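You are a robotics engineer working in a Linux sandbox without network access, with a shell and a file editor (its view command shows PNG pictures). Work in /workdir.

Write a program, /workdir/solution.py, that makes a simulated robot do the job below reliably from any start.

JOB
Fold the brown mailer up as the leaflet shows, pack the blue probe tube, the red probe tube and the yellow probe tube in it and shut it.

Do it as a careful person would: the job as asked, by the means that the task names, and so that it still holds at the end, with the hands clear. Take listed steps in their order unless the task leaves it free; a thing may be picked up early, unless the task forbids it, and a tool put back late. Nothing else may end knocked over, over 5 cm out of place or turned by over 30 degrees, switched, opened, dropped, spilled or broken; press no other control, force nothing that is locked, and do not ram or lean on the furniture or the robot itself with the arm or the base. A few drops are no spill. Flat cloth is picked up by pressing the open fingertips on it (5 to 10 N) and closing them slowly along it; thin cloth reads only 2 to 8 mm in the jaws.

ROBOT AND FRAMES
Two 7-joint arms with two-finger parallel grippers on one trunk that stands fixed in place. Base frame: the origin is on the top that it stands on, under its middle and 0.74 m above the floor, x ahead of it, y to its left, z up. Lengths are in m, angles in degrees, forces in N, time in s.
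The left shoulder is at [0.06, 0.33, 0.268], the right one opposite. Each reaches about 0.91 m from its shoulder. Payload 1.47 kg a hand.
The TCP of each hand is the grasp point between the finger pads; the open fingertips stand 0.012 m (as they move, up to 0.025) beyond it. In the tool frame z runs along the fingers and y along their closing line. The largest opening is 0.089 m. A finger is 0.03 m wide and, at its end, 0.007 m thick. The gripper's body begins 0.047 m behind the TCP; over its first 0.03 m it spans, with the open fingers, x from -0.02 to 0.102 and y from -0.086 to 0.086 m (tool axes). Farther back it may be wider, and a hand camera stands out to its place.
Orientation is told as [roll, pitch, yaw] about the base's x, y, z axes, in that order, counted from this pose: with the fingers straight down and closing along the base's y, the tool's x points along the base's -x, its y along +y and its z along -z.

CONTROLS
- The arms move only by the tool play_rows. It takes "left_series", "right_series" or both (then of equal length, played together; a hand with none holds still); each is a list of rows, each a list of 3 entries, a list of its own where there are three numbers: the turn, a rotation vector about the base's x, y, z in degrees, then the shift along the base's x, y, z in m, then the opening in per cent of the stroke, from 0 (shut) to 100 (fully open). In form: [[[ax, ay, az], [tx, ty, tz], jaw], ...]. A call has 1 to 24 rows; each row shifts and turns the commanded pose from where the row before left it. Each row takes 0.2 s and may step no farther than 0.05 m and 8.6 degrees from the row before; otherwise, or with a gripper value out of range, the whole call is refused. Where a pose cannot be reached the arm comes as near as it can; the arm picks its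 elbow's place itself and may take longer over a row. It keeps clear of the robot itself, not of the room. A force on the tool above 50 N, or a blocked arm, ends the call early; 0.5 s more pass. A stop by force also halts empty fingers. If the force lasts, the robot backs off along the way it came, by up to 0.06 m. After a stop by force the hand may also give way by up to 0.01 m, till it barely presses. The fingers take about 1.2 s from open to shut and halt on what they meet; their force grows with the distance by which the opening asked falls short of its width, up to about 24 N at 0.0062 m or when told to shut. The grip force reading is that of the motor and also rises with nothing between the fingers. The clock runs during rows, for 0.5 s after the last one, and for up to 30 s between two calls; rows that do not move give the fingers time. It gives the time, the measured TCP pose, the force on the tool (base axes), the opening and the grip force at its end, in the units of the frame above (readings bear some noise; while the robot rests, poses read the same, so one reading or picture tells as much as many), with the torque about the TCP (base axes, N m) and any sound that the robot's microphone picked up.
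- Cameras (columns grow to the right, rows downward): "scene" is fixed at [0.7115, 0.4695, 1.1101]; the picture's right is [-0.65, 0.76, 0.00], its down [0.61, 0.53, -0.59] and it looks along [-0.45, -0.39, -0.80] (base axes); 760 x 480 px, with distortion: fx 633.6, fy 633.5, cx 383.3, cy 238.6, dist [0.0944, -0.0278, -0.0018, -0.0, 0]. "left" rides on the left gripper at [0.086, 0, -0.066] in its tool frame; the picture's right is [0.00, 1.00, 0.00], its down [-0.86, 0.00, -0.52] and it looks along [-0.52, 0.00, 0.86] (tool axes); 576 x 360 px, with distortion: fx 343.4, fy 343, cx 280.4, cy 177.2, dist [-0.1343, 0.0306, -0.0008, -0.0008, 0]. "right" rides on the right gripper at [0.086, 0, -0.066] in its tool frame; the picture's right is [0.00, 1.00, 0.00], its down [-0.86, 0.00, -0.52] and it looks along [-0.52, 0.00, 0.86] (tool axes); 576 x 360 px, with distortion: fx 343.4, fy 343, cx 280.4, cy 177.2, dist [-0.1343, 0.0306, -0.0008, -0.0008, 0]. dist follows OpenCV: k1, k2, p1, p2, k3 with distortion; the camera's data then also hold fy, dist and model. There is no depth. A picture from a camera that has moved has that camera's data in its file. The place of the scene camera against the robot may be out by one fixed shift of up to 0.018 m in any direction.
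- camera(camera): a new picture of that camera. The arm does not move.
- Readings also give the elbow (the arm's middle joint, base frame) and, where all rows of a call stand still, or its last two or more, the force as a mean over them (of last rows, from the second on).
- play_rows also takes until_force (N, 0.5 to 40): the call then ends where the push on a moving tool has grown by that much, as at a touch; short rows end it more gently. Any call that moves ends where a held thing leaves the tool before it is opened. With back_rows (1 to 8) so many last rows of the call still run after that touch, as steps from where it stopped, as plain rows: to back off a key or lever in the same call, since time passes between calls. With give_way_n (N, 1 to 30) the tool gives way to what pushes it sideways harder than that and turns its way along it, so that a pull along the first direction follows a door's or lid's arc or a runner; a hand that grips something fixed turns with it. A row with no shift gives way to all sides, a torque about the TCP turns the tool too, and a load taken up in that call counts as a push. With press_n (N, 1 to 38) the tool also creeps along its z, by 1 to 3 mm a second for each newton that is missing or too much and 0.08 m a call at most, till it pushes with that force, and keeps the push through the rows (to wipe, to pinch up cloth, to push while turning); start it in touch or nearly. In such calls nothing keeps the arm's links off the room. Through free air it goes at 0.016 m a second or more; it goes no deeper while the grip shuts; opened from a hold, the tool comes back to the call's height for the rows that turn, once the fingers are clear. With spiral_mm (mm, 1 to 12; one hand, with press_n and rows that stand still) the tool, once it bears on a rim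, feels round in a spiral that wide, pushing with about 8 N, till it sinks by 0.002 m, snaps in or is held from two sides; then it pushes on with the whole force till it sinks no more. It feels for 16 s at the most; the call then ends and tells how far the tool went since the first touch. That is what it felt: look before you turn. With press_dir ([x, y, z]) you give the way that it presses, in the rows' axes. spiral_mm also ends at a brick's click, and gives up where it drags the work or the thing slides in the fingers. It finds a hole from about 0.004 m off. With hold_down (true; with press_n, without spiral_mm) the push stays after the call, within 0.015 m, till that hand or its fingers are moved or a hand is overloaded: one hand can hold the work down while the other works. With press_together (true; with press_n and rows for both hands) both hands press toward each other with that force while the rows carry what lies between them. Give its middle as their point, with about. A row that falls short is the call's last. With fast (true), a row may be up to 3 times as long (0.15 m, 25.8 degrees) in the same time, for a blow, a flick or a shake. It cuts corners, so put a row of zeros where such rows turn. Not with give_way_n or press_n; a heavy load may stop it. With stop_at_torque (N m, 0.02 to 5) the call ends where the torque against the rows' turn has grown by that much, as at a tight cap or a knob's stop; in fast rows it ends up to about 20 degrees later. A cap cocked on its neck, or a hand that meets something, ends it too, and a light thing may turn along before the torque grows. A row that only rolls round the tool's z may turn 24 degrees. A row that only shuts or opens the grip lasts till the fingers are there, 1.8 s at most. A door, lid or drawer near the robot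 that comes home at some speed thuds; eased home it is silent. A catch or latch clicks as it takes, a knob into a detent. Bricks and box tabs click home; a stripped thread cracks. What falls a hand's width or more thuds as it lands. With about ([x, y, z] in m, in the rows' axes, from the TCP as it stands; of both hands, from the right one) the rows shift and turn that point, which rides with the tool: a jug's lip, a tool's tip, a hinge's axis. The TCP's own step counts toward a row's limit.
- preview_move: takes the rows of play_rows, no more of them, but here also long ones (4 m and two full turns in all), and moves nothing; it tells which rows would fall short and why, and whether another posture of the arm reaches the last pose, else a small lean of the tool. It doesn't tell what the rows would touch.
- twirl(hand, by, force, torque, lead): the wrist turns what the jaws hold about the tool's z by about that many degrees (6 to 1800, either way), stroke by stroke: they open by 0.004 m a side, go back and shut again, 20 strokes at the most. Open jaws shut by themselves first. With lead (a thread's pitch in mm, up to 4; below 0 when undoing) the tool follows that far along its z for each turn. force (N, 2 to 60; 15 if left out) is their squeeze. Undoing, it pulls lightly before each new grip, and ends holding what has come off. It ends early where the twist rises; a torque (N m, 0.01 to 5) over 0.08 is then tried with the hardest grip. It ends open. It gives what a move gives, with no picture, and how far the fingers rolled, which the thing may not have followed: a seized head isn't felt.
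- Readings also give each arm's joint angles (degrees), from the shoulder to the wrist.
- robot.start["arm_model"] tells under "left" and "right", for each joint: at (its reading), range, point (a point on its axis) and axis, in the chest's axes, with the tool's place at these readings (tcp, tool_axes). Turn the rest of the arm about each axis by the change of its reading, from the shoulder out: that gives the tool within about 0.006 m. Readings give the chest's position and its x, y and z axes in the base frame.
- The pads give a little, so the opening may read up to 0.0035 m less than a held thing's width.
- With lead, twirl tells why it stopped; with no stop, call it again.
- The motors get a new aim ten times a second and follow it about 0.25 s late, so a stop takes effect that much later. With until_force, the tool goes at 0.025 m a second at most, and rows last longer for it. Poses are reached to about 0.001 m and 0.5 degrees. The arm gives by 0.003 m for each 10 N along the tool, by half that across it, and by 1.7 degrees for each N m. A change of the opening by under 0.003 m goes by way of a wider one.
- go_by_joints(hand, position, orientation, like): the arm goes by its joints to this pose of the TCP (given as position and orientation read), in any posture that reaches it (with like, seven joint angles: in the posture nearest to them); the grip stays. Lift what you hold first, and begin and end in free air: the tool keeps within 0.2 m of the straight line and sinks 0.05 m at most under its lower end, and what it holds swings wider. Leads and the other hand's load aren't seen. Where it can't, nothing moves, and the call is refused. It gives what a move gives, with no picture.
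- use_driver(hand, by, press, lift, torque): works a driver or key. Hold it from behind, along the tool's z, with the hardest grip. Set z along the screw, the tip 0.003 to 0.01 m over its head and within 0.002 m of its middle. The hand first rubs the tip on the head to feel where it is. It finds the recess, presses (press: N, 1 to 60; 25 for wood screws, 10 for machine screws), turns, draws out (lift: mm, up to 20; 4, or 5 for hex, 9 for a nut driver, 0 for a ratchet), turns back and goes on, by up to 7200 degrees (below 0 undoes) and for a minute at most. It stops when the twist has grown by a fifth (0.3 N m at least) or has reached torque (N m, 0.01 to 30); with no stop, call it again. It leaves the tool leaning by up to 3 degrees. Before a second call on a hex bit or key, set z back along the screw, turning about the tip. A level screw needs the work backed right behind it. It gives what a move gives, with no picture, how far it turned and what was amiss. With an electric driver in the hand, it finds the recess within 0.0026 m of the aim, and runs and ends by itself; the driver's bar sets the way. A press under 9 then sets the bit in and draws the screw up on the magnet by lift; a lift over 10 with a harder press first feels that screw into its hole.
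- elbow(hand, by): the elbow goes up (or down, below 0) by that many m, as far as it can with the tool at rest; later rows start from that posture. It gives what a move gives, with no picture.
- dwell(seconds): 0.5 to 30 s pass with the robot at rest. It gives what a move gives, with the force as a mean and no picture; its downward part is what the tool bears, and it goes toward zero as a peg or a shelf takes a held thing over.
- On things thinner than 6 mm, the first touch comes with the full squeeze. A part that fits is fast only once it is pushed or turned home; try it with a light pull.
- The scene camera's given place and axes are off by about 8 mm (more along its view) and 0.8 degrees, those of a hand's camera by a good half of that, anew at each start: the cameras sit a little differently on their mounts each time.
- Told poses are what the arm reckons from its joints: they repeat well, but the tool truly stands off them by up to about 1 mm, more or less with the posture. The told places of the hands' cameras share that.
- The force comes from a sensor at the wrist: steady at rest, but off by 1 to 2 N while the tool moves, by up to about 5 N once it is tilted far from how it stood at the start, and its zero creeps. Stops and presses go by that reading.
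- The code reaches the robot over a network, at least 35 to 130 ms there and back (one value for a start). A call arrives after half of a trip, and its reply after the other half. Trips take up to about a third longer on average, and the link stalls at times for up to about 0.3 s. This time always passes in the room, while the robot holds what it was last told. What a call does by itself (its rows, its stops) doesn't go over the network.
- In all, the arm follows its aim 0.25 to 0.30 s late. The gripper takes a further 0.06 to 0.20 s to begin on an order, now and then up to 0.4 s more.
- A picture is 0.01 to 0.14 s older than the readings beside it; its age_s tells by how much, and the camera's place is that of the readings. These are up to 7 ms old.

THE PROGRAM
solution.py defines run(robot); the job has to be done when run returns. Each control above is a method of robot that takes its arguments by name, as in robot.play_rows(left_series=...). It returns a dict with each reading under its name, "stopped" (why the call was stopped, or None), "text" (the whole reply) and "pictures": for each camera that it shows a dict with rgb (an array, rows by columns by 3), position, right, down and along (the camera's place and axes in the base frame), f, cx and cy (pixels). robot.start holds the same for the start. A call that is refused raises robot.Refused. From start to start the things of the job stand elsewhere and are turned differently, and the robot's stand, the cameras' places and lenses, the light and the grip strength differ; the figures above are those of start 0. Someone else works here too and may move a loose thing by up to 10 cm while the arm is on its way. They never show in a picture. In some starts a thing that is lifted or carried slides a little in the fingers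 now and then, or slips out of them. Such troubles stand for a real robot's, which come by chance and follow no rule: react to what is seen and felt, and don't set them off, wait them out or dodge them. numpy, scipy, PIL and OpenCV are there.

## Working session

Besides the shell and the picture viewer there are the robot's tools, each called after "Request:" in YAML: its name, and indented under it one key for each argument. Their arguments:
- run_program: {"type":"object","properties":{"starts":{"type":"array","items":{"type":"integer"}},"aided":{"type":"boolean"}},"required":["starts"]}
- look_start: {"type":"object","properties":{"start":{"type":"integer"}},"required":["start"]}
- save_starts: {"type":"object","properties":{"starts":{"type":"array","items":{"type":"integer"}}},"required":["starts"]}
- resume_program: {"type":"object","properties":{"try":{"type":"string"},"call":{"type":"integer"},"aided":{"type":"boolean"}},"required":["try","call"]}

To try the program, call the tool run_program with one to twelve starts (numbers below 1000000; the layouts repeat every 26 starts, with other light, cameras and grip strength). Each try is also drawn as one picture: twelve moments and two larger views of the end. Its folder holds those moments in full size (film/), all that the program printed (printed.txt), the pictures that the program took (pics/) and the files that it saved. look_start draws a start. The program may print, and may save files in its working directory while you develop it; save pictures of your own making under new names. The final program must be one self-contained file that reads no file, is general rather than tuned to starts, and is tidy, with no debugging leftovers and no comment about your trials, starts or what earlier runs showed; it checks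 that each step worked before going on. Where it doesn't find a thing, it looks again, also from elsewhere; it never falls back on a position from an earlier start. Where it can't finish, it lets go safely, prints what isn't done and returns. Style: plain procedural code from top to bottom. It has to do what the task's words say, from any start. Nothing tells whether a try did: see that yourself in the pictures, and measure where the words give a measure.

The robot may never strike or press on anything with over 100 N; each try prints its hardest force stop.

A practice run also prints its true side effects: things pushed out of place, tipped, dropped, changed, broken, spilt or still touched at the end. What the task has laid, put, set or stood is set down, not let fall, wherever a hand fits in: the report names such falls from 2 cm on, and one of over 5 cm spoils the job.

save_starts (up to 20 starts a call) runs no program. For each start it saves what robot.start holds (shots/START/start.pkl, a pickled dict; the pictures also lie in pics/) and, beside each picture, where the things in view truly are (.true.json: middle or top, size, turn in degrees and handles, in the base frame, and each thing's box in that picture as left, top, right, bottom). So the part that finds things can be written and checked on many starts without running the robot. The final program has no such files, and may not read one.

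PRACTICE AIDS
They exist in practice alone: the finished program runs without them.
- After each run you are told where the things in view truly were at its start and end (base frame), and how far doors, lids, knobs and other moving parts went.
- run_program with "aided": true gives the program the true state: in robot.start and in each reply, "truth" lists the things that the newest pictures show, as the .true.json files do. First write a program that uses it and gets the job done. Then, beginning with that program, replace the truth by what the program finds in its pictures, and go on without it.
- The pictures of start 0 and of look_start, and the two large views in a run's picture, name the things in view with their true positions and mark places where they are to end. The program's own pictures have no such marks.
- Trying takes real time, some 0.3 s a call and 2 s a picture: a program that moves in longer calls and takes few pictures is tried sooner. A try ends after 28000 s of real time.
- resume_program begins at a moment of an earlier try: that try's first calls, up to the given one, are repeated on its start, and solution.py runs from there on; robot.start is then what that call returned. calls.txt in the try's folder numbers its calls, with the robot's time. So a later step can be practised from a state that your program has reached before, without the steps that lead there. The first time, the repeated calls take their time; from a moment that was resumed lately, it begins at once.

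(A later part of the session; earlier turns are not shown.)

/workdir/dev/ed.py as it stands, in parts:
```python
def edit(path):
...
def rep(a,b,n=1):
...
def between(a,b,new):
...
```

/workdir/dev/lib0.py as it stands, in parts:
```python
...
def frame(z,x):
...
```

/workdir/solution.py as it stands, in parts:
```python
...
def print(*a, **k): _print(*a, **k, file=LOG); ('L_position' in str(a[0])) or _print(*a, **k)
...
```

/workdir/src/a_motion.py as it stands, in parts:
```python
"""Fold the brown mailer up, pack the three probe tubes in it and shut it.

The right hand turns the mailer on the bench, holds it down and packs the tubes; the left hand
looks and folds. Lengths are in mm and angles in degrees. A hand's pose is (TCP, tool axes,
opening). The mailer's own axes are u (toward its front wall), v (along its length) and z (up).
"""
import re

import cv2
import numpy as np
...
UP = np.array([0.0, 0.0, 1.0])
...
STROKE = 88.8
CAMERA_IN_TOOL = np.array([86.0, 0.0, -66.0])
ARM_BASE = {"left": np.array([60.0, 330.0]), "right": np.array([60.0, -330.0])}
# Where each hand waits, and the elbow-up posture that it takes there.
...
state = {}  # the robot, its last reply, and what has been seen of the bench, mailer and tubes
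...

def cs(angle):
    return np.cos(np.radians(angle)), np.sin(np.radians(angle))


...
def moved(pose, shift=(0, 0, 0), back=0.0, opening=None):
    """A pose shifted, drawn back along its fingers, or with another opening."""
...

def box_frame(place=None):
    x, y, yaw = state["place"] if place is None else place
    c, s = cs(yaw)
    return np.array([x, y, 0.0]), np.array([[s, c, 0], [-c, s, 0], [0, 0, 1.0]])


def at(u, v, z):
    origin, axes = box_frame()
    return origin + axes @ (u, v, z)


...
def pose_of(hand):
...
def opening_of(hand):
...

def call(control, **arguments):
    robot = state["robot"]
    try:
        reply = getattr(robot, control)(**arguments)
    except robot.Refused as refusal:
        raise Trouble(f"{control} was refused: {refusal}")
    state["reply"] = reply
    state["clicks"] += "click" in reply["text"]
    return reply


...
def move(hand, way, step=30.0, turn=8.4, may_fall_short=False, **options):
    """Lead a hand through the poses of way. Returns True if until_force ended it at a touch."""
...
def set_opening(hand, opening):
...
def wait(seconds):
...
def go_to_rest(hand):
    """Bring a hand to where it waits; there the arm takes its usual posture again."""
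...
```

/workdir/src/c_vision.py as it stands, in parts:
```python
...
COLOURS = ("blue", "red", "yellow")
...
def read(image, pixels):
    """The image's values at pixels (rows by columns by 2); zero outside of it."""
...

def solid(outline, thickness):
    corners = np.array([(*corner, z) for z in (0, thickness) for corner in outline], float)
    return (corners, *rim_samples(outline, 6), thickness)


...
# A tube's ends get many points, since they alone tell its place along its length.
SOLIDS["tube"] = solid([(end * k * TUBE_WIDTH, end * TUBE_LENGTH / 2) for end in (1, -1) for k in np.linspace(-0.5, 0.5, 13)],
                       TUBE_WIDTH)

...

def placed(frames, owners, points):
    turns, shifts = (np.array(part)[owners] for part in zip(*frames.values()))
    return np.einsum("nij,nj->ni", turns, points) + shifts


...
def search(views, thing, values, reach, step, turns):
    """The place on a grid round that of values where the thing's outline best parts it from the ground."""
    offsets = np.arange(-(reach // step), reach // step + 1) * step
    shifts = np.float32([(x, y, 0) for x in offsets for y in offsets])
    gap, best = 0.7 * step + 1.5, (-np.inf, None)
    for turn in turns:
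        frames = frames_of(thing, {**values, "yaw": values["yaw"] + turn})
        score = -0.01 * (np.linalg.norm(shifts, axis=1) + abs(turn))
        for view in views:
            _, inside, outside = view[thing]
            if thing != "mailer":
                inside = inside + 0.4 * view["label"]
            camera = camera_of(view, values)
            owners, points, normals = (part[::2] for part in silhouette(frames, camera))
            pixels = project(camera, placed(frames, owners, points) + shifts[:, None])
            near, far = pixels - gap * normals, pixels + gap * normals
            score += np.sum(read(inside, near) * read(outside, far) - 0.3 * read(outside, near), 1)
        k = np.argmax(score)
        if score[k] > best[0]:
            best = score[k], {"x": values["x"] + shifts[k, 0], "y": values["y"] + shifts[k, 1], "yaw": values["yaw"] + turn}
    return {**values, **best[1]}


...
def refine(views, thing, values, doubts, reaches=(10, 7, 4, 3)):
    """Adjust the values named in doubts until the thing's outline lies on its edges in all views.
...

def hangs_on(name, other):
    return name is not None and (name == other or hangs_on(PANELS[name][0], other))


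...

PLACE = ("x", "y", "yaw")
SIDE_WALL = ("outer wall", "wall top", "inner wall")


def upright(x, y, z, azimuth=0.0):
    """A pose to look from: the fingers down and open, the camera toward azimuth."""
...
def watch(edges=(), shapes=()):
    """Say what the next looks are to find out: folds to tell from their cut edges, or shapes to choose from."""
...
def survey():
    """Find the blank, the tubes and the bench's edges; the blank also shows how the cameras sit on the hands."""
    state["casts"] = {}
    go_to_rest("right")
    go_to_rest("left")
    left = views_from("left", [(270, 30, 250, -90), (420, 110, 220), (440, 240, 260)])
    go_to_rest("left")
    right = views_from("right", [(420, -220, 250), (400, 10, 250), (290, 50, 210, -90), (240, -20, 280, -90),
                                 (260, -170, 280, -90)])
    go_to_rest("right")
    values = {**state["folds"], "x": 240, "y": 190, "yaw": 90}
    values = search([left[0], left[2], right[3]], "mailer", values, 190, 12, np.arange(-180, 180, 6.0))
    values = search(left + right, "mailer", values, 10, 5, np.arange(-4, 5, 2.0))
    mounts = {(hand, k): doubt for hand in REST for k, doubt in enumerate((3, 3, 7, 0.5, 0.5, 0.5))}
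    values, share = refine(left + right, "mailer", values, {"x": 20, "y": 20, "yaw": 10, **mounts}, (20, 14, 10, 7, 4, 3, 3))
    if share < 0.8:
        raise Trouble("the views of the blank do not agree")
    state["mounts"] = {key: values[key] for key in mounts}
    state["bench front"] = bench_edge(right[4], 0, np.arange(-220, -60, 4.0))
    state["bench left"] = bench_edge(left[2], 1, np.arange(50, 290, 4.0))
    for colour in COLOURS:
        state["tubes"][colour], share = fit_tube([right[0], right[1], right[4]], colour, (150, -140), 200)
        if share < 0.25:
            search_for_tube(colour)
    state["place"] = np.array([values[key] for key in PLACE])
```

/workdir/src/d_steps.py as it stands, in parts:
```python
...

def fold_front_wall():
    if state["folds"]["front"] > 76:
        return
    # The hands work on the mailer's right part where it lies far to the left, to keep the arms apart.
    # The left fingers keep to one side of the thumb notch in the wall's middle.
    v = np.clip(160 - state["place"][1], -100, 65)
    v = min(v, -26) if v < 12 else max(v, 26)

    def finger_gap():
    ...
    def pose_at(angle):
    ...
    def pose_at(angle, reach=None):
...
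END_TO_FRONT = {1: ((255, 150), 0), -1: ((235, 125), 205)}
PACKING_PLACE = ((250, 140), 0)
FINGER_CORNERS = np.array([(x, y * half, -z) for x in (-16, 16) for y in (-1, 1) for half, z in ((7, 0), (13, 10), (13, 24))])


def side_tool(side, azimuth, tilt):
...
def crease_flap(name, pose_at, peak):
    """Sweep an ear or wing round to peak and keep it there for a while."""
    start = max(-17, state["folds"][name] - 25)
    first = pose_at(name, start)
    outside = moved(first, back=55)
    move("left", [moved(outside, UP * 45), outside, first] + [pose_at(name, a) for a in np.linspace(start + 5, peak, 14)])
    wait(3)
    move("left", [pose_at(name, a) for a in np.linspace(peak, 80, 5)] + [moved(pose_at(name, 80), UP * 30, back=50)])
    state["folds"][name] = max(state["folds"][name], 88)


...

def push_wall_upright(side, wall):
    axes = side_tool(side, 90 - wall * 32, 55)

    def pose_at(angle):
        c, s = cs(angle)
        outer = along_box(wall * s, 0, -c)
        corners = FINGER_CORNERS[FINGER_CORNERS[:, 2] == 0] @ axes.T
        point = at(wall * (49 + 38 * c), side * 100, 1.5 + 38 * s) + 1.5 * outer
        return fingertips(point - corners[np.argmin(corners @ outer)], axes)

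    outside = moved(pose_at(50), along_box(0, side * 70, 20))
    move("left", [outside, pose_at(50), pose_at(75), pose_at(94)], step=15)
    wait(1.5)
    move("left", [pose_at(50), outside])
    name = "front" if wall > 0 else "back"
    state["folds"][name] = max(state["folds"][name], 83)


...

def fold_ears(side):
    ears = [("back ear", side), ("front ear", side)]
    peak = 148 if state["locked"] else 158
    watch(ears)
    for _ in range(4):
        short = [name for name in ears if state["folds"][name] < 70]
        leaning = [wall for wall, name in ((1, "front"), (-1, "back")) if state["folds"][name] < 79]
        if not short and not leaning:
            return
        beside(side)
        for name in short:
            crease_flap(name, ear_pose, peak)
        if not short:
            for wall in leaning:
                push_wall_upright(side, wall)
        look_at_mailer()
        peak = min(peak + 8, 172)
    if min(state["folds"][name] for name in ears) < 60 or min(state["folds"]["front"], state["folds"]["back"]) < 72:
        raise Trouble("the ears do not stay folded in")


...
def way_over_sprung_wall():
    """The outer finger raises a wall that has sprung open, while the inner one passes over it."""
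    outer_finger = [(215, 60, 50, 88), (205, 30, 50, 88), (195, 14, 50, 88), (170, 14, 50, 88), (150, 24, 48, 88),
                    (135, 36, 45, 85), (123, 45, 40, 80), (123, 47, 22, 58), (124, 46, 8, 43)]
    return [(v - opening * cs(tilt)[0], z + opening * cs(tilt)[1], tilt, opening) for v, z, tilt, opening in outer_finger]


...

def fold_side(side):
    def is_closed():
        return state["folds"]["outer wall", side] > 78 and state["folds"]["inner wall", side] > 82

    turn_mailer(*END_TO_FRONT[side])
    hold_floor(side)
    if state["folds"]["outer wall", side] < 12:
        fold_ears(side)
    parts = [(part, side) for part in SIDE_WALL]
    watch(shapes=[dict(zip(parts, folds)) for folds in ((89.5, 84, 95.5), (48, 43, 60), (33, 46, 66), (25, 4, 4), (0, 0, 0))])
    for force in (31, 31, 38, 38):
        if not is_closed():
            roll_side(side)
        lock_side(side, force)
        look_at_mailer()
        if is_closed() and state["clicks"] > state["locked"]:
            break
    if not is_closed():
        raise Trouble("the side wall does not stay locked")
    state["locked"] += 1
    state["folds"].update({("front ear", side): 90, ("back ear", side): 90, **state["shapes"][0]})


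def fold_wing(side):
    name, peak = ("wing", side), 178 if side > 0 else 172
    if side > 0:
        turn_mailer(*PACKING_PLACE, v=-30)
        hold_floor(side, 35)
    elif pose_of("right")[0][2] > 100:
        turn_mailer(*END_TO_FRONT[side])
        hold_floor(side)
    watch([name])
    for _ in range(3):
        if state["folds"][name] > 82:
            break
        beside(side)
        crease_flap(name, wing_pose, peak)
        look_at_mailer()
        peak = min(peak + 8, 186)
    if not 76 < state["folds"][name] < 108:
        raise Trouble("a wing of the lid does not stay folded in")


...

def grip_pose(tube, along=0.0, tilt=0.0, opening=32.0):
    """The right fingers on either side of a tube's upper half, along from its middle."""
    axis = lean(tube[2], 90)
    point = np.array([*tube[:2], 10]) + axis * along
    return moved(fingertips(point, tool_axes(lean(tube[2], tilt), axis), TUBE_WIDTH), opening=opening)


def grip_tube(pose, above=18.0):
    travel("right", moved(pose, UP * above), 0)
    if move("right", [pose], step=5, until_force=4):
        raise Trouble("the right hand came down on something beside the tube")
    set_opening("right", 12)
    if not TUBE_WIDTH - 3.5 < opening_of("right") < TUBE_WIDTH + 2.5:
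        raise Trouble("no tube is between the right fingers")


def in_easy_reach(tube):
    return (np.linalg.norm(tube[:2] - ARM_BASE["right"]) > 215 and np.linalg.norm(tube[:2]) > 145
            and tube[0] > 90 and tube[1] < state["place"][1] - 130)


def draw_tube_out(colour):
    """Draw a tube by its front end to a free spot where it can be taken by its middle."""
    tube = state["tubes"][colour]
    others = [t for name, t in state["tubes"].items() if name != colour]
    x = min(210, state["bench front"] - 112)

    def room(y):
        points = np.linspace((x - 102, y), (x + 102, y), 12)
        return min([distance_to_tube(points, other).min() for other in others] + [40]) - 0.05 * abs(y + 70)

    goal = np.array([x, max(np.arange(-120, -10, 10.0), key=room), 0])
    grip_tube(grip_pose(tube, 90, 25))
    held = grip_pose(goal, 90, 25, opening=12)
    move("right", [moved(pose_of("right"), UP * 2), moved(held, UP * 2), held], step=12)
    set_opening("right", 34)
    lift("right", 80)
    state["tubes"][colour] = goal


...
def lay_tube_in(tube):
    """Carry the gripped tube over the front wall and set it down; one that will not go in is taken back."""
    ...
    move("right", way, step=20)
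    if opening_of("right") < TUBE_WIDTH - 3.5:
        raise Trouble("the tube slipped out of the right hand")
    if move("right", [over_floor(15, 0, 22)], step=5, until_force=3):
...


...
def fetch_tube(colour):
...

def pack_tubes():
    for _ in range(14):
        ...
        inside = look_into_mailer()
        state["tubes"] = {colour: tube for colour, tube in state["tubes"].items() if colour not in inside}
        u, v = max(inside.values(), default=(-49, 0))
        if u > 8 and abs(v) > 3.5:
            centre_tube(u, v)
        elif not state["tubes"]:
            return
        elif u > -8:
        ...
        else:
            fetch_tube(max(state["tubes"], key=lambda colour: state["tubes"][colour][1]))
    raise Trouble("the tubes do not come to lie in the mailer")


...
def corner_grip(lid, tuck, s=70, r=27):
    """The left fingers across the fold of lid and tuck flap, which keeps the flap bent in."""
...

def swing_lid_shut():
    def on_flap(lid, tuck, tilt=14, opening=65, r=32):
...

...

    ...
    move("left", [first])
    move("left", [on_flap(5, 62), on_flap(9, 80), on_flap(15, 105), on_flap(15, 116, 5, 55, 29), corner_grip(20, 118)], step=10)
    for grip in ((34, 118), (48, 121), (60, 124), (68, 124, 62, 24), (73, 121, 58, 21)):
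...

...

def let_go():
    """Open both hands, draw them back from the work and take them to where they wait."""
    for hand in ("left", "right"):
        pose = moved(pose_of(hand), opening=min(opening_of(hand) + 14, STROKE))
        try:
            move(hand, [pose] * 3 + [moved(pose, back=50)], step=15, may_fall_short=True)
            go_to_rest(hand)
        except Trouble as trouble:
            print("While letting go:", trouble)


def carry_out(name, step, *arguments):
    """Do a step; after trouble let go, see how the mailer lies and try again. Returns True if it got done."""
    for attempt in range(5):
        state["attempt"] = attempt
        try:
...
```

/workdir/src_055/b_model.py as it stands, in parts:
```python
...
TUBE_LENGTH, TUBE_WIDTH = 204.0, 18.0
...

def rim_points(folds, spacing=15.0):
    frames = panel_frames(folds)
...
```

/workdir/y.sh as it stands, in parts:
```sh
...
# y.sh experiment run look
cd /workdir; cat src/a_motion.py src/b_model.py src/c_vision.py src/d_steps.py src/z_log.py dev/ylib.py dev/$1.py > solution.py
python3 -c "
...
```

Request:
resume_program:
  try: "056_start73"
  call: 194

```text
start 73: the program ran to its end; ended at 598 s after 93 calls; force stops 0; side effects: none; picture: runs/060_start73/film.png
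truly, at the start (base frame, m): brown mailer middle [0.2, 0.184, 0.002], turned 74.0 degrees; blue probe tube middle [0.13, -0.103, 0.009], turned -176.0 degrees; brown mailer inside top [0.196, 0.185, 0.003], turned 74.0 degrees; red probe tube middle [0.035, -0.153, 0.009], turned -179.0 degrees; yellow probe tube middle [0.046, -0.198, 0.009], turned -180.0 degrees; brown mailer right front ear middle [0.312, 0.294, 0.002], turned to -0.0 degrees (shut 90.0, open 0.0); brown mailer front wall middle [0.275, 0.162, 0.002], turned to 0.0 degrees (shut 90.0, open 0.0); brown mailer right outer wall middle [0.241, 0.327, 0.002], turned to -0.0 degrees (shut 90.0, open 0.0); brown mailer right wall top middle [0.25, 0.358, 0.002], turned to 0.0 degrees (shut 90.0, open 0.0); brown mailer right inner wall middle [0.259, 0.389, 0.002], turned to 0.0 degrees (shut 90.0, open 0.0); brown mailer left front ear middle [0.236, 0.03, 0.002], turned to -0.0 degrees (shut 90.0, open 0.0); brown mailer right back ear middle [0.164, 0.337, 0.002], turned to 0.0 degrees (shut 90.0, open 0.0); brown mailer back wall middle [0.124, 0.205, 0.002], turned to -0.0 degrees (shut 90.0, open 0.0); brown mailer left inner wall middle [0.141, -0.022, 0.002], turned to 0.0 degrees (shut 90.0, open 0.0); brown mailer left wall top middle [0.15, 0.009, 0.002], turned to -0.0 degrees (shut 90.0, open 0.0); brown mailer left outer wall middle [0.159, 0.04, 0.002], turned to -0.0 degrees (shut 90.0, open 0.0)
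truly, at the end (base frame, m): brown mailer middle [0.238, 0.141, 0.002], turned 2.0 degrees; blue probe tube middle [0.234, 0.174, 0.012], turned -175.0 degrees; brown mailer inside top [0.238, 0.145, 0.003], turned 2.0 degrees; red probe tube middle [0.237, 0.156, 0.012], turned -175.0 degrees; yellow probe tube middle [0.238, 0.127, 0.012], turned -178.0 degrees; brown mailer tuck flap middle [0.235, 0.216, 0.179], turned to 0.8 degrees (shut 90.0, open 0.0); brown mailer right lid wing middle [0.345, 0.189, 0.11], turned to 87.8 degrees (shut 90.0, open 0.0); brown mailer lid middle [0.235, 0.205, 0.107], turned to -1.3 degrees (shut 90.0, open 0.0); brown mailer right wall top middle [0.354, 0.146, 0.061], turned to 82.1 degrees (shut 90.0, open 0.0); brown mailer right inner wall middle [0.35, 0.146, 0.033], turned to 97.1 degrees (shut 90.0, open 0.0); brown mailer front wall middle [0.24, 0.092, 0.031], turned to 89.5 degrees (shut 90.0, open 0.0); brown mailer right outer wall middle [0.357, 0.146, 0.031], turned to 89.6 degrees (shut 90.0, open 0.0); brown mailer left lid wing middle [0.129, 0.18, 0.11], turned to 91.5 degrees (shut 90.0, open 0.0); brown mailer right back ear middle [0.353, 0.178, 0.032], turned to 89.4 degrees (shut 90.0, open 0.0); brown mailer back wall middle [0.236, 0.194, 0.031], turned to 82.4 degrees (shut 90.0, open 0.0); brown mailer left wall top middle [0.122, 0.136, 0.061], turned to 86.6 degrees (shut 90.0, open 0.0)
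truly, parts that move: brown mailer right front ear turns from 90 (shut) to 0 (open) degrees: -0 at the start, -0 to -0 on the way, -0 at the end; brown mailer front wall turns from 90 (shut) to 0 (open) degrees: 0 at the start, 0 to 89.5 on the way, 89.5 at the end; brown mailer right outer wall turns from 90 (shut) to 0 (open) degrees: -0 at the start, -0 to 89.6 on the way, 89.6 at the end; brown mailer right wall top turns from 90 (shut) to 0 (open) degrees: 0 at the start, 0 to 82.1 on the way, 82.1 at the end; brown mailer right inner wall turns from 90 (shut) to 0 (open) degrees: 0 at the start, 0 to 97.1 on the way, 97.1 at the end; brown mailer left front ear turns from 90 (shut) to 0 (open) degrees: -0 at the start, -0 to 89.4 on the way, 89.4 at the end; brown mailer right back ear turns from 90 (shut) to 0 (open) degrees: 0 at the start, 0 to 89.4 on the way, 89.4 at the end; brown mailer back wall turns from 90 (shut) to 0 (open) degrees: -0 at the start, -0 to 82.4 on the way, 82.4 at the end
While packing the tubes: the right hand came down on something beside the tube.
done
```

```bash
cd /workdir; python3 - <<'E'
import sys; sys.path.insert(0,'dev')
from ed import *
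edit('src/d_steps.py')
rep('def grip_pose(tube, along=0.0, tilt=0.0, opening=32.0):','def grip_pose(tube, along=0.0, tilt=0.0, opening=28.0):')
rep('''def grip_tube(pose, above=18.0):''','''def holds_tube():
    return state["right opening"] < TUBE_WIDTH - 3.5 < opening_of("right")


def grip_tube(pose, above=18.0):''')
rep('''    if not TUBE_WIDTH - 3.5 < opening_of("right") < TUBE_WIDTH + 2.5:''','''    if not holds_tube() or opening_of("right") > TUBE_WIDTH + 2.5:''')
rep('''    if opening_of("right") < TUBE_WIDTH - 3.5:
''','''    if not holds_tube():
''')
rep('''    set_opening("right", 34)
''','''    set_opening("right", 28)
''')
rep('''        state["tubes"] = {colour: tube for colour, tube in state["tubes"].items() if colour not in inside}
''','''        state["tubes"] = {colour: tube for colour, tube in state["tubes"].items() if colour not in inside}
        outside = [colour for colour in COLOURS if colour in state["tubes"]]
''')
rep('''        elif not state["tubes"]:
''','''        elif not outside:
''')
rep('''fetch_tube(max(state["tubes"], key=lambda colour: state["tubes"][colour][1]))''','''fetch_tube(outside[0])''')
between('def let_go():','def carry_out','''def let_go():
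    """Set down what is held, open both hands, draw them back and take them to where they wait."""
    for hand in ("left", "right"):
        try:
            if hand == "right" and holds_tube():
                pose = pose_of(hand)
                move(hand, [moved(pose, UP * (30 - pose[0][2]))], step=5, until_force=2, may_fall_short=True)
            pose = moved(pose_of(hand), opening=min(opening_of(hand) + 14, STROKE))
            move(hand, [pose] * 3 + [moved(pose, back=50)], step=15, may_fall_short=True)
            go_to_rest(hand)
        except Trouble as trouble:
            print(f"While letting go: {trouble}.")


''')
E
cat > fin.sh <<'E'
#!/bin/bash
cd /workdir; cat src/a_motion.py src/b_model.py src/c_vision.py src/d_steps.py > solution.py; python3 -m py_compile solution.py
E
chmod +x fin.sh; ./fin.sh; awk 'length>120 {print FILENAME": "FNR": "length}' src/[a-d]_*.py; python3 -m pyflakes solution.py 2>&1 | head; wc -l solution.py; python3 - <<'E'
import re,ast
s=open('/workdir/solution.py').read(); t=ast.parse(s)
names=[n.name for n in t.body if isinstance(n,ast.FunctionDef)]+[x.id for n in t.body if isinstance(n,ast.Assign) for tg in n.targets for x in ast.walk(tg) if isinstance(x,ast.Name)]
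print('used once or less:',[n for n in names if len(re.findall(r'\b'+n+r'\b',s))<2])
print('no docstring:',[n.name for n in t.body if isinstance(n,ast.FunctionDef) and not ast.get_docstring(n)])
E
```

```text
src/c_vision.py: 84: 126
src/c_vision.py: 147: 124
src/c_vision.py: 404: 125
src/d_steps.py: 154: 126
src/d_steps.py: 192: 122
src/d_steps.py: 271: 122
src/d_steps.py: 314: 126
src/d_steps.py: 534: 128
python3.13: No module named pyflakes
1367 solution.py
used once or less: ['CAMERA_IN_TOOL']
no docstring: ['cs', 'wrap', 'unit', 'spin', 'box_frame', 'at', 'along_box', 'pose_of', 'opening_of', 'call', 'set_opening', 'wait', 'lift', 'camera_azimuth', 'raise_elbow', 'rim_points', 'distance_to_tube', 'take_view', 'project', 'solid', 'placed', 'hangs_on', 'check_pinch', 'fold_front_wall', 'ear_pose', 'wing_pose', 'push_wall_upright', 'fold_ears', 'fold_side', 'fold_wing', 'holds_tube', 'grip_tube', 'in_easy_reach', 'fetch_tube', 'pack_tubes', 'lid_pose', 'swing_lid_shut', 'lid_is_shut', 'shut_lid', 'run']
```

```bash
cd /workdir; python3 - <<'E'
import sys; sys.path.insert(0,'dev')
from ed import *
def doc(head, text):
    rep(head + '\n', head + '\n    """' + text + '"""\n')
edit('src/a_motion.py')
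rep('CAMERA_IN_TOOL = np.array([86.0, 0.0, -66.0])\n','')
doc('def cs(angle):','Cosine and sine.')
doc('def box_frame(place=None):',"The mailer's origin and axes at a place (x, y, yaw), by default where it was last seen.")
doc('def at(u, v, z):',"A point given in the mailer's axes, in the base frame.")
doc('def call(control, **arguments):','Use one of the robot\'s controls and keep its reply.')
edit('src/b_model.py')
doc('def rim_points(folds, spacing=15.0):',"Points along the outlines of all panels, in the mailer's axes.")
edit('src/c_vision.py')
rep('''SOLIDS["tube"] = solid([(end * k * TUBE_WIDTH, end * TUBE_LENGTH / 2) for end in (1, -1) for k in np.linspace(-0.5, 0.5, 13)],
                       TUBE_WIDTH)''','''SOLIDS["tube"] = solid([(end * k * TUBE_WIDTH, end * TUBE_LENGTH / 2)
                        for end in (1, -1) for k in np.linspace(-0.5, 0.5, 13)], TUBE_WIDTH)''')
doc('def solid(outline, thickness):','A slab: its corners, points along its rim with their outward directions, and its thickness.')
doc('def placed(frames, owners, points):','Points given on their solids, in the base frame.')
doc('def hangs_on(name, other):','Whether a panel swings with another one.')
rep('''            best = score[k], {"x": values["x"] + shifts[k, 0], "y": values["y"] + shifts[k, 1], "yaw": values["yaw"] + turn}
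    return {**values, **best[1]}''','''            best = score[k], (values["x"] + shifts[k, 0], values["y"] + shifts[k, 1], values["yaw"] + turn)
    return {**values, **dict(zip(PLACE, best[1]))}''')
rep('''PLACE = ("x", "y", "yaw")
SIDE_WALL''','''SIDE_WALL''')
rep('''def solid(outline, thickness):''','''PLACE = ("x", "y", "yaw")


def solid(outline, thickness):''')
rep('''    values, share = refine(left + right, "mailer", values, {"x": 20, "y": 20, "yaw": 10, **mounts}, (20, 14, 10, 7, 4, 3, 3))''',
'''    doubts = {"x": 20, "y": 20, "yaw": 10, **mounts}
    values, share = refine(left + right, "mailer", values, doubts, (20, 14, 10, 7, 4, 3, 3))''')
edit('src/d_steps.py')
rep('''FINGER_CORNERS = np.array([(x, y * half, -z) for x in (-16, 16) for y in (-1, 1) for half, z in ((7, 0), (13, 10), (13, 24))])''',
'''# The corners of the closed fingers, in tool axes from their ends.
FINGER_CORNERS = np.array([(x, y * half, -z) for x in (-16, 16) for y in (-1, 1)
                           for half, z in ((7, 0), (13, 10), (13, 24))])''')
rep('''    move("left", [moved(outside, UP * 45), outside, first] + [pose_at(name, a) for a in np.linspace(start + 5, peak, 14)])''',
'''    sweep = [pose_at(name, a) for a in np.linspace(start + 5, peak, 14)]
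    move("left", [moved(outside, UP * 45), outside, first] + sweep)''')
rep('''    return [(v - opening * cs(tilt)[0], z + opening * cs(tilt)[1], tilt, opening) for v, z, tilt, opening in outer_finger]''',
'''    return [(v - opening * cs(tilt)[0], z + opening * cs(tilt)[1], tilt, opening)
            for v, z, tilt, opening in outer_finger]''')
rep('''    parts = [(part, side) for part in SIDE_WALL]
    watch(shapes=[dict(zip(parts, folds)) for folds in ((89.5, 84, 95.5), (48, 43, 60), (33, 46, 66), (25, 4, 4), (0, 0, 0))])''',
'''    watch(shapes=[{(part, side): fold for part, fold in zip(SIDE_WALL, shape)} for shape in SIDE_SHAPES])''')
rep('''PACKING_PLACE = ((250, 140), 0)
''','''PACKING_PLACE = ((250, 140), 0)
# The folds of a side's outer wall, top and inner wall, from locked over sprung open to flat.
SIDE_SHAPES = ((89.5, 84, 95.5), (48, 43, 60), (33, 46, 66), (25, 4, 4), (0, 0, 0))
''')
rep('''    move("left", [on_flap(5, 62), on_flap(9, 80), on_flap(15, 105), on_flap(15, 116, 5, 55, 29), corner_grip(20, 118)], step=10)''',
'''    bend = [on_flap(5, 62), on_flap(9, 80), on_flap(15, 105), on_flap(15, 116, 5, 55, 29)]
    move("left", bend + [corner_grip(20, 118)], step=10)''')
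doc('def fold_front_wall():',"Draw the blank to the bench's edge, so that a finger gets under its front wall, and crease that.")
doc('def push_wall_upright(side, wall):','Push the front (1) or back (-1) wall in again, from one end of the mailer.')
doc('def fold_ears(side):','Fold in the two ears at one end, with both walls upright.')
doc('def fold_side(side):','Close one end: ears in, side wall over them, and its tab home in the floor.')
doc('def fold_wing(side):','Fold one wing of the lid in, so that it will pass inside the side wall.')
doc('def in_easy_reach(tube):',"Whether the right hand can take a tube by its middle, clear of the robot and the mailer.")
doc('def pack_tubes():','Lay the tubes in behind the front wall, one at a time, and push each back to make room for the next.')
doc('def swing_lid_shut():','Bend the tuck flap in, lead it down behind the front wall and press the lid home.')
rep('''def grip_pose(tube, along''','''def grip_pose(tube, along''')
edit('src/a_motion.py')
between('"""Fold the brown','import re','''"""Fold the brown mailer up, pack the three probe tubes in it and shut it.

The right hand turns the mailer on the bench, holds it down and packs the tubes; the left hand
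looks and folds. All is found by fitting the shapes of mailer and tubes to the hand cameras' pictures.

Lengths are in mm and angles in degrees. A hand's pose is (TCP, tool axes, opening). The mailer's
own axes are u (toward its front wall), v (along its length) and z (up); a side is 1 or -1 by v.
"""
''')
E
./fin.sh; awk 'length>120 {print FILENAME": "FNR": "length}' solution.py; grep -n "#" solution.py | grep -v -- "-----" | cut -c1-150; ./b.sh; cd dev; timeout 200 python3 dry3.py 2 2>&1 | tail -3; cd ..; ./fin.sh; python3 - <<'E'
from PIL import Image
a=Image.open('/workdir/runs/056_start91/pics/248_scene.png').crop((430,0,760,270)).rotate(32,Image.BICUBIC,expand=True); a.resize((a.width*3,a.height*3),Image.LANCZOS).save('/workdir/v/a.jpg',quality=90)
E
```

```text
19:# Where each hand waits, and the elbow-up posture that it takes there.
22:# The middle of the range of directions into which each wrist can turn its camera.
24:OVER_LID = 240.0  # the height at which a hand clears the open lid
26:state = {}  # the robot, its last reply, and what has been seen of the bench, mailer and tubes
338:BENCH_HUE = (-0.29, -0.21)  # log(red / green) and log(blue / green), called warm and cool below
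419:# A tube's ends get many points, since they alone tell its place along its length.
571:    # Edges that the other panels account for are no evidence.
849:    # The hands work on the mailer's right part where it lies far to the left, to keep the arms apart.
850:    # The left fingers keep to one side of the thumb notch in the wall's middle.
861:        # The pressing fingers take the blank along until its front wall overhangs the bench.
904:# The places at which one or the other end of the mailer overhangs the bench toward the left hand.
907:# The folds of a side's outer wall, top and inner wall, from locked over sprung open to flat.
909:# The corners of the closed fingers, in tool axes from their ends.
1048:    # Sliding down with a light squeeze draws the inner wall's tab into the mouth of its slot.
1332:        # The side wall that was locked first only seats fully once the other walls stand square.
done
25.431098222732544
```

View /workdir/v/a.jpg

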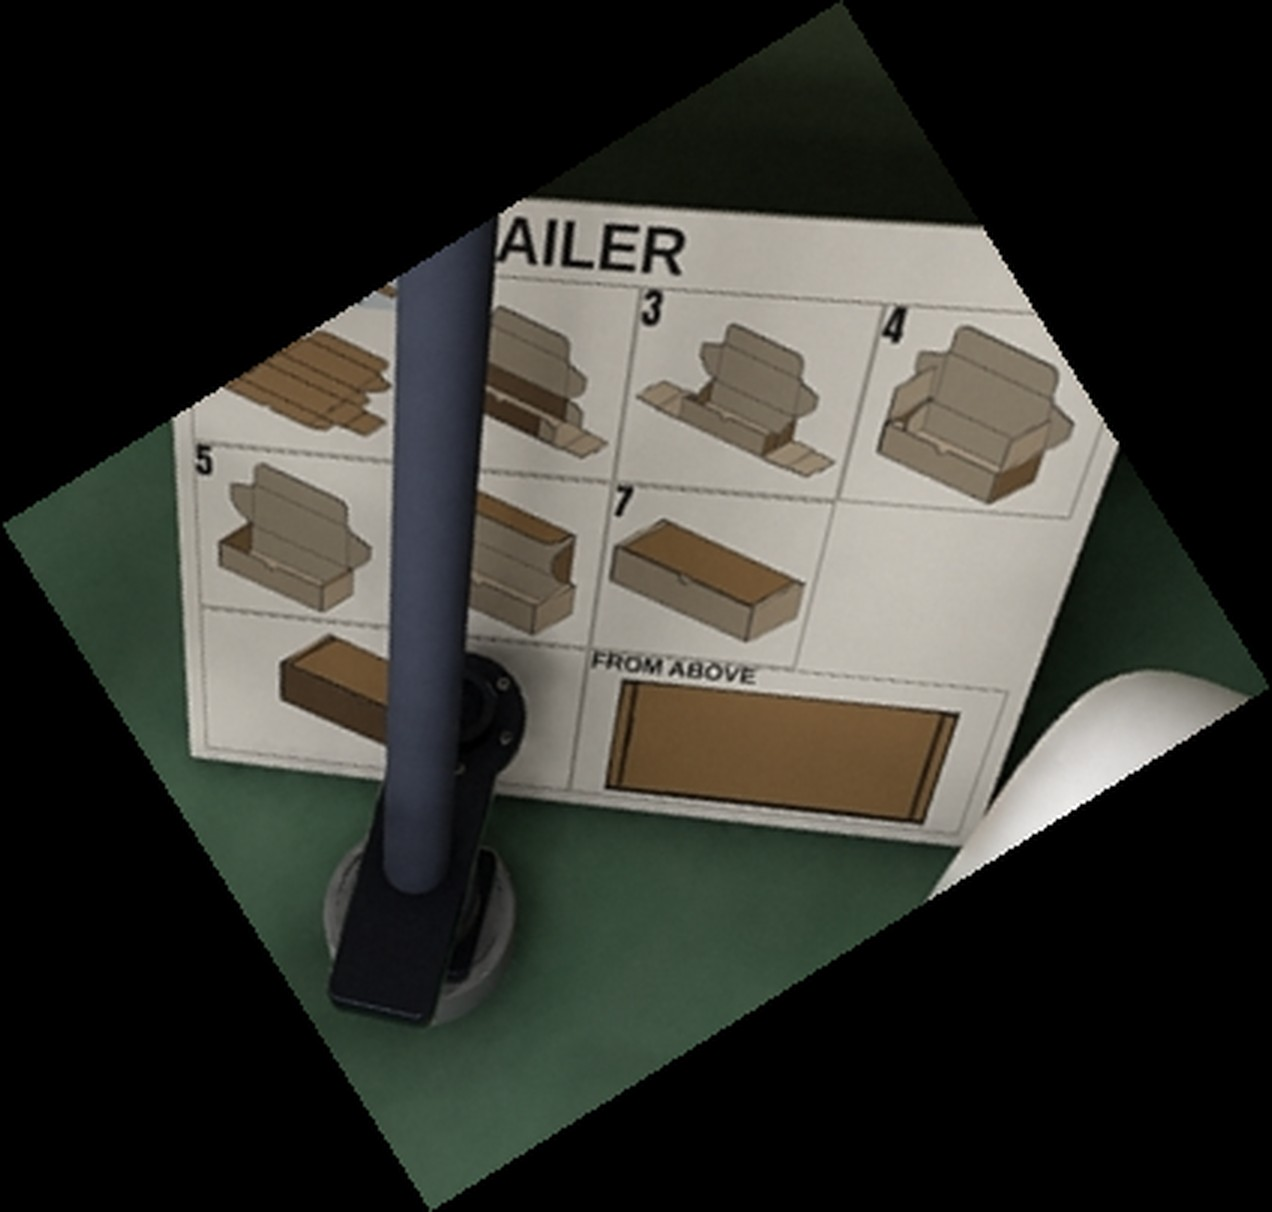

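Request:
run_program:
  starts: [104,106,111,115,117,119,121,123,124,125,126,128]

```text
start 104: the program ran to its end; ended at 659 s after 330 calls; force stops 0; side effects: none; picture: runs/061_start104/film.png
truly, at the start (base frame, m): brown mailer middle [0.207, 0.118, 0.002], turned 102.0 degrees; blue probe tube middle [0.084, -0.105, 0.009], turned 178.0 degrees; brown mailer inside top [0.203, 0.117, 0.003], turned 102.0 degrees; red probe tube middle [0.188, -0.213, 0.009], turned 176.0 degrees; yellow probe tube middle [0.219, -0.29, 0.009], turned -180.0 degrees; brown mailer left front ear middle [0.311, -0.001, 0.002], turned to -0.0 degrees (shut 90.0, open 0.0); brown mailer front wall middle [0.284, 0.134, 0.002], turned to 0.0 degrees (shut 90.0, open 0.0); brown mailer left outer wall middle [0.238, -0.028, 0.002], turned to -0.0 degrees (shut 90.0, open 0.0); brown mailer left wall top middle [0.245, -0.06, 0.002], turned to -0.0 degrees (shut 90.0, open 0.0); brown mailer left inner wall middle [0.251, -0.091, 0.002], turned to 0.0 degrees (shut 90.0, open 0.0); brown mailer right front ear middle [0.255, 0.268, 0.002], turned to -0.0 degrees (shut 90.0, open 0.0); brown mailer left back ear middle [0.16, -0.032, 0.002], turned to 0.0 degrees (shut 90.0, open 0.0); brown mailer back wall middle [0.13, 0.102, 0.002], turned to -0.0 degrees (shut 90.0, open 0.0); brown mailer right outer wall middle [0.177, 0.264, 0.002], turned to -0.0 degrees (shut 90.0, open 0.0); brown mailer right wall top middle [0.17, 0.296, 0.002], turned to -0.0 degrees (shut 90.0, open 0.0); brown mailer right back ear middle [0.104, 0.237, 0.002], turned to 0.0 degrees (shut 90.0, open 0.0)
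truly, at the end (base frame, m): brown mailer middle [0.286, 0.063, 0.002], turned 93.0 degrees; brown mailer left wall top middle [0.292, -0.053, 0.061], turned to 87.9 degrees (shut 90.0, open 0.0); brown mailer left front ear middle [0.32, -0.052, 0.03], turned to 89.4 degrees (shut 90.0, open 0.0); brown mailer left outer wall middle [0.292, -0.057, 0.031], turned to 89.5 degrees (shut 90.0, open 0.0); brown mailer left inner wall middle [0.292, -0.049, 0.032], turned to 91.4 degrees (shut 90.0, open 0.0); brown mailer left lid wing middle [0.29, -0.044, 0.037], turned to 91.8 degrees (shut 90.0, open 0.0); brown mailer right wall top middle [0.279, 0.179, 0.06], turned to 94.6 degrees (shut 90.0, open 0.0); brown mailer right front ear middle [0.307, 0.18, 0.03], turned to 89.4 degrees (shut 90.0, open 0.0); brown mailer lid middle [0.285, 0.063, 0.058], turned to 91.5 degrees (shut 90.0, open 0.0); brown mailer front wall middle [0.335, 0.066, 0.031], turned to 89.0 degrees (shut 90.0, open 0.0); brown mailer tuck flap middle [0.332, 0.065, 0.03], turned to 88.1 degrees (shut 90.0, open 0.0); brown mailer right lid wing middle [0.278, 0.171, 0.037], turned to 88.9 degrees (shut 90.0, open 0.0); brown mailer right outer wall middle [0.279, 0.182, 0.031], turned to 89.6 degrees (shut 90.0, open 0.0); brown mailer right inner wall middle [0.279, 0.175, 0.031], turned to 84.7 degrees (shut 90.0, open 0.0); brown mailer back wall middle [0.237, 0.06, 0.031], turned to 91.3 degrees (shut 90.0, open 0.0)
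truly, parts that move: brown mailer left front ear turns from 90 (shut) to 0 (open) degrees: -0 at the start, -13.4 to 141.1 on the way, 89.4 at the end; brown mailer front wall turns from 90 (shut) to 0 (open) degrees: 0 at the start, 0 to 141.2 on the way, 89 at the end; brown mailer left outer wall turns from 90 (shut) to 0 (open) degrees: -0 at the start, -0 to 90.5 on the way, 89.5 at the end; brown mailer left wall top turns from 90 (shut) to 0 (open) degrees: -0 at the start, -0 to 89.2 on the way, 87.9 at the end; brown mailer left inner wall turns from 90 (shut) to 0 (open) degrees: 0 at the start, 0 to 110.1 on the way, 91.4 at the end; brown mailer right front ear turns from 90 (shut) to 0 (open) degrees: -0 at the start, -13.4 to 164 on the way, 89.4 at the end; brown mailer left back ear turns from 90 (shut) to 0 (open) degrees: 0 at the start, -13.5 to 151.6 on the way, 89.4 at the end; brown mailer back wall turns from 90 (shut) to 0 (open) degrees: -0 at the start, -0 to 142.4 on the way, 91.3 at the end
The mailer is folded, packed and shut.

start 106: the program ran to its end; ended at 661 s after 312 calls; force stops 0; side effects: none; picture: runs/061_start106/film.png
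truly, at the start (base frame, m): brown mailer middle [0.23, 0.277, 0.002], turned 74.0 degrees; blue probe tube middle [0.26, -0.003, 0.009], turned -171.0 degrees; brown mailer inside top [0.226, 0.278, 0.003], turned 74.0 degrees; red probe tube middle [0.14, -0.073, 0.009], turned -173.0 degrees; yellow probe tube middle [0.234, -0.202, 0.009], turned 156.0 degrees; brown mailer right front ear middle [0.342, 0.387, 0.002], turned to -0.0 degrees (shut 90.0, open 0.0); brown mailer front wall middle [0.305, 0.255, 0.002], turned to 0.0 degrees (shut 90.0, open 0.0); brown mailer right outer wall middle [0.272, 0.42, 0.002], turned to -0.0 degrees (shut 90.0, open 0.0); brown mailer right wall top middle [0.281, 0.452, 0.002], turned to -0.0 degrees (shut 90.0, open 0.0); brown mailer right inner wall middle [0.29, 0.482, 0.002], turned to 0.0 degrees (shut 90.0, open 0.0); brown mailer right back ear middle [0.195, 0.431, 0.002], turned to 0.0 degrees (shut 90.0, open 0.0); brown mailer back wall middle [0.154, 0.299, 0.002], turned to -0.0 degrees (shut 90.0, open 0.0); brown mailer left front ear middle [0.265, 0.124, 0.002], turned to -0.0 degrees (shut 90.0, open 0.0); brown mailer left outer wall middle [0.188, 0.134, 0.002], turned to -0.0 degrees (shut 90.0, open 0.0); brown mailer lid middle [0.08, 0.321, 0.002], turned to -0.0 degrees (shut 90.0, open 0.0); brown mailer left wall top middle [0.178, 0.103, 0.002], turned to -0.0 degrees (shut 90.0, open 0.0)
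truly, at the end (base frame, m): brown mailer middle [0.286, 0.048, 0.002], turned 90.0 degrees; brown mailer left wall top middle [0.286, -0.068, 0.061], turned to 84.6 degrees (shut 90.0, open 0.0); brown mailer left front ear middle [0.314, -0.068, 0.03], turned to 89.4 degrees (shut 90.0, open 0.0); brown mailer left outer wall middle [0.286, -0.072, 0.031], turned to 89.5 degrees (shut 90.0, open 0.0); brown mailer left lid wing middle [0.285, -0.06, 0.037], turned to 91.4 degrees (shut 90.0, open 0.0); brown mailer left inner wall middle [0.286, -0.065, 0.033], turned to 94.7 degrees (shut 90.0, open 0.0); brown mailer right wall top middle [0.285, 0.164, 0.06], turned to 93.2 degrees (shut 90.0, open 0.0); brown mailer lid middle [0.285, 0.048, 0.058], turned to 91.3 degrees (shut 90.0, open 0.0); brown mailer front wall middle [0.335, 0.048, 0.031], turned to 89.0 degrees (shut 90.0, open 0.0); brown mailer tuck flap middle [0.332, 0.048, 0.03], turned to 88.3 degrees (shut 90.0, open 0.0); brown mailer right outer wall middle [0.285, 0.167, 0.031], turned to 89.5 degrees (shut 90.0, open 0.0); brown mailer right inner wall middle [0.285, 0.16, 0.031], turned to 86.1 degrees (shut 90.0, open 0.0); brown mailer back wall middle [0.237, 0.048, 0.031], turned to 91.3 degrees (shut 90.0, open 0.0); towel middle [0.161, -0.492, 0.016], its own corners [[0.185, -0.493, 0.001], [0.205, -0.425, 0.019], [0.203, -0.437, 0.019], [0.104, -0.581, 0.001]], 28% lying open
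truly, parts that move: brown mailer right front ear turns from 90 (shut) to 0 (open) degrees: -0 at the start, -9.3 to 159.6 on the way, 89.5 at the end; brown mailer front wall turns from 90 (shut) to 0 (open) degrees: 0 at the start, 0 to 139.3 on the way, 89 at the end; brown mailer right outer wall turns from 90 (shut) to 0 (open) degrees: -0 at the start, -0.2 to 90.4 on the way, 89.5 at the end; brown mailer right wall top turns from 90 (shut) to 0 (open) degrees: -0 at the start, -0 to 94.4 on the way, 93.2 at the end; brown mailer right inner wall turns from 90 (shut) to 0 (open) degrees: 0 at the start, 0 to 110.1 on the way, 86.1 at the end; brown mailer right back ear turns from 90 (shut) to 0 (open) degrees: 0 at the start, -12.1 to 153.1 on the way, 89.4 at the end; brown mailer back wall turns from 90 (shut) to 0 (open) degrees: -0 at the start, -0 to 141.8 on the way, 91.3 at the end; brown mailer left front ear turns from 90 (shut) to 0 (open) degrees: -0 at the start, -9.3 to 137.2 on the way, 89.4 at the end
The mailer is folded, packed and shut.

start 111: the program ran to its end; ended at 687 s after 337 calls; force stops 0; side effects: none; picture: runs/061_start111/film.png
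truly, at the start (base frame, m): brown mailer middle [0.256, 0.184, 0.002], turned 83.0 degrees; blue probe tube middle [0.195, -0.108, 0.009], turned 179.0 degrees; brown mailer inside top [0.252, 0.184, 0.003], turned 83.0 degrees; red probe tube middle [0.155, -0.16, 0.009], turned 174.0 degrees; yellow probe tube middle [0.163, -0.238, 0.009], turned 170.0 degrees; brown mailer front wall middle [0.334, 0.174, 0.002], turned to 0.0 degrees (shut 90.0, open 0.0); brown mailer right front ear middle [0.35, 0.31, 0.002], turned to -0.0 degrees (shut 90.0, open 0.0); brown mailer right outer wall middle [0.275, 0.331, 0.002], turned to -0.0 degrees (shut 90.0, open 0.0); brown mailer left front ear middle [0.315, 0.038, 0.002], turned to -0.0 degrees (shut 90.0, open 0.0); brown mailer right wall top middle [0.279, 0.364, 0.002], turned to -0.0 degrees (shut 90.0, open 0.0); brown mailer right inner wall middle [0.283, 0.396, 0.002], turned to 0.0 degrees (shut 90.0, open 0.0); brown mailer left inner wall middle [0.229, -0.029, 0.002], turned to 0.0 degrees (shut 90.0, open 0.0); brown mailer back wall middle [0.178, 0.193, 0.002], turned to -0.0 degrees (shut 90.0, open 0.0); brown mailer left outer wall middle [0.238, 0.036, 0.002], turned to -0.0 degrees (shut 90.0, open 0.0); brown mailer right back ear middle [0.197, 0.329, 0.002], turned to 0.0 degrees (shut 90.0, open 0.0); brown mailer left wall top middle [0.233, 0.003, 0.002], turned to -0.0 degrees (shut 90.0, open 0.0)
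truly, at the end (base frame, m): brown mailer middle [0.287, 0.046, 0.002], turned 90.0 degrees; brown mailer left wall top middle [0.287, -0.07, 0.061], turned to 88.0 degrees (shut 90.0, open 0.0); brown mailer left front ear middle [0.315, -0.07, 0.03], turned to 89.4 degrees (shut 90.0, open 0.0); brown mailer left outer wall middle [0.287, -0.074, 0.031], turned to 89.5 degrees (shut 90.0, open 0.0); brown mailer left lid wing middle [0.286, -0.062, 0.037], turned to 91.3 degrees (shut 90.0, open 0.0); brown mailer left inner wall middle [0.287, -0.067, 0.032], turned to 91.3 degrees (shut 90.0, open 0.0); brown mailer lid middle [0.287, 0.046, 0.059], turned to 91.1 degrees (shut 90.0, open 0.0); brown mailer right wall top middle [0.286, 0.162, 0.06], turned to 93.7 degrees (shut 90.0, open 0.0); brown mailer front wall middle [0.336, 0.046, 0.031], turned to 89.0 degrees (shut 90.0, open 0.0); brown mailer tuck flap middle [0.333, 0.046, 0.03], turned to 88.4 degrees (shut 90.0, open 0.0); brown mailer right lid wing middle [0.285, 0.154, 0.037], turned to 88.9 degrees (shut 90.0, open 0.0); brown mailer right outer wall middle [0.286, 0.165, 0.031], turned to 89.5 degrees (shut 90.0, open 0.0); brown mailer right inner wall middle [0.286, 0.158, 0.031], turned to 85.6 degrees (shut 90.0, open 0.0); brown mailer back wall middle [0.239, 0.046, 0.031], turned to 91.3 degrees (shut 90.0, open 0.0)
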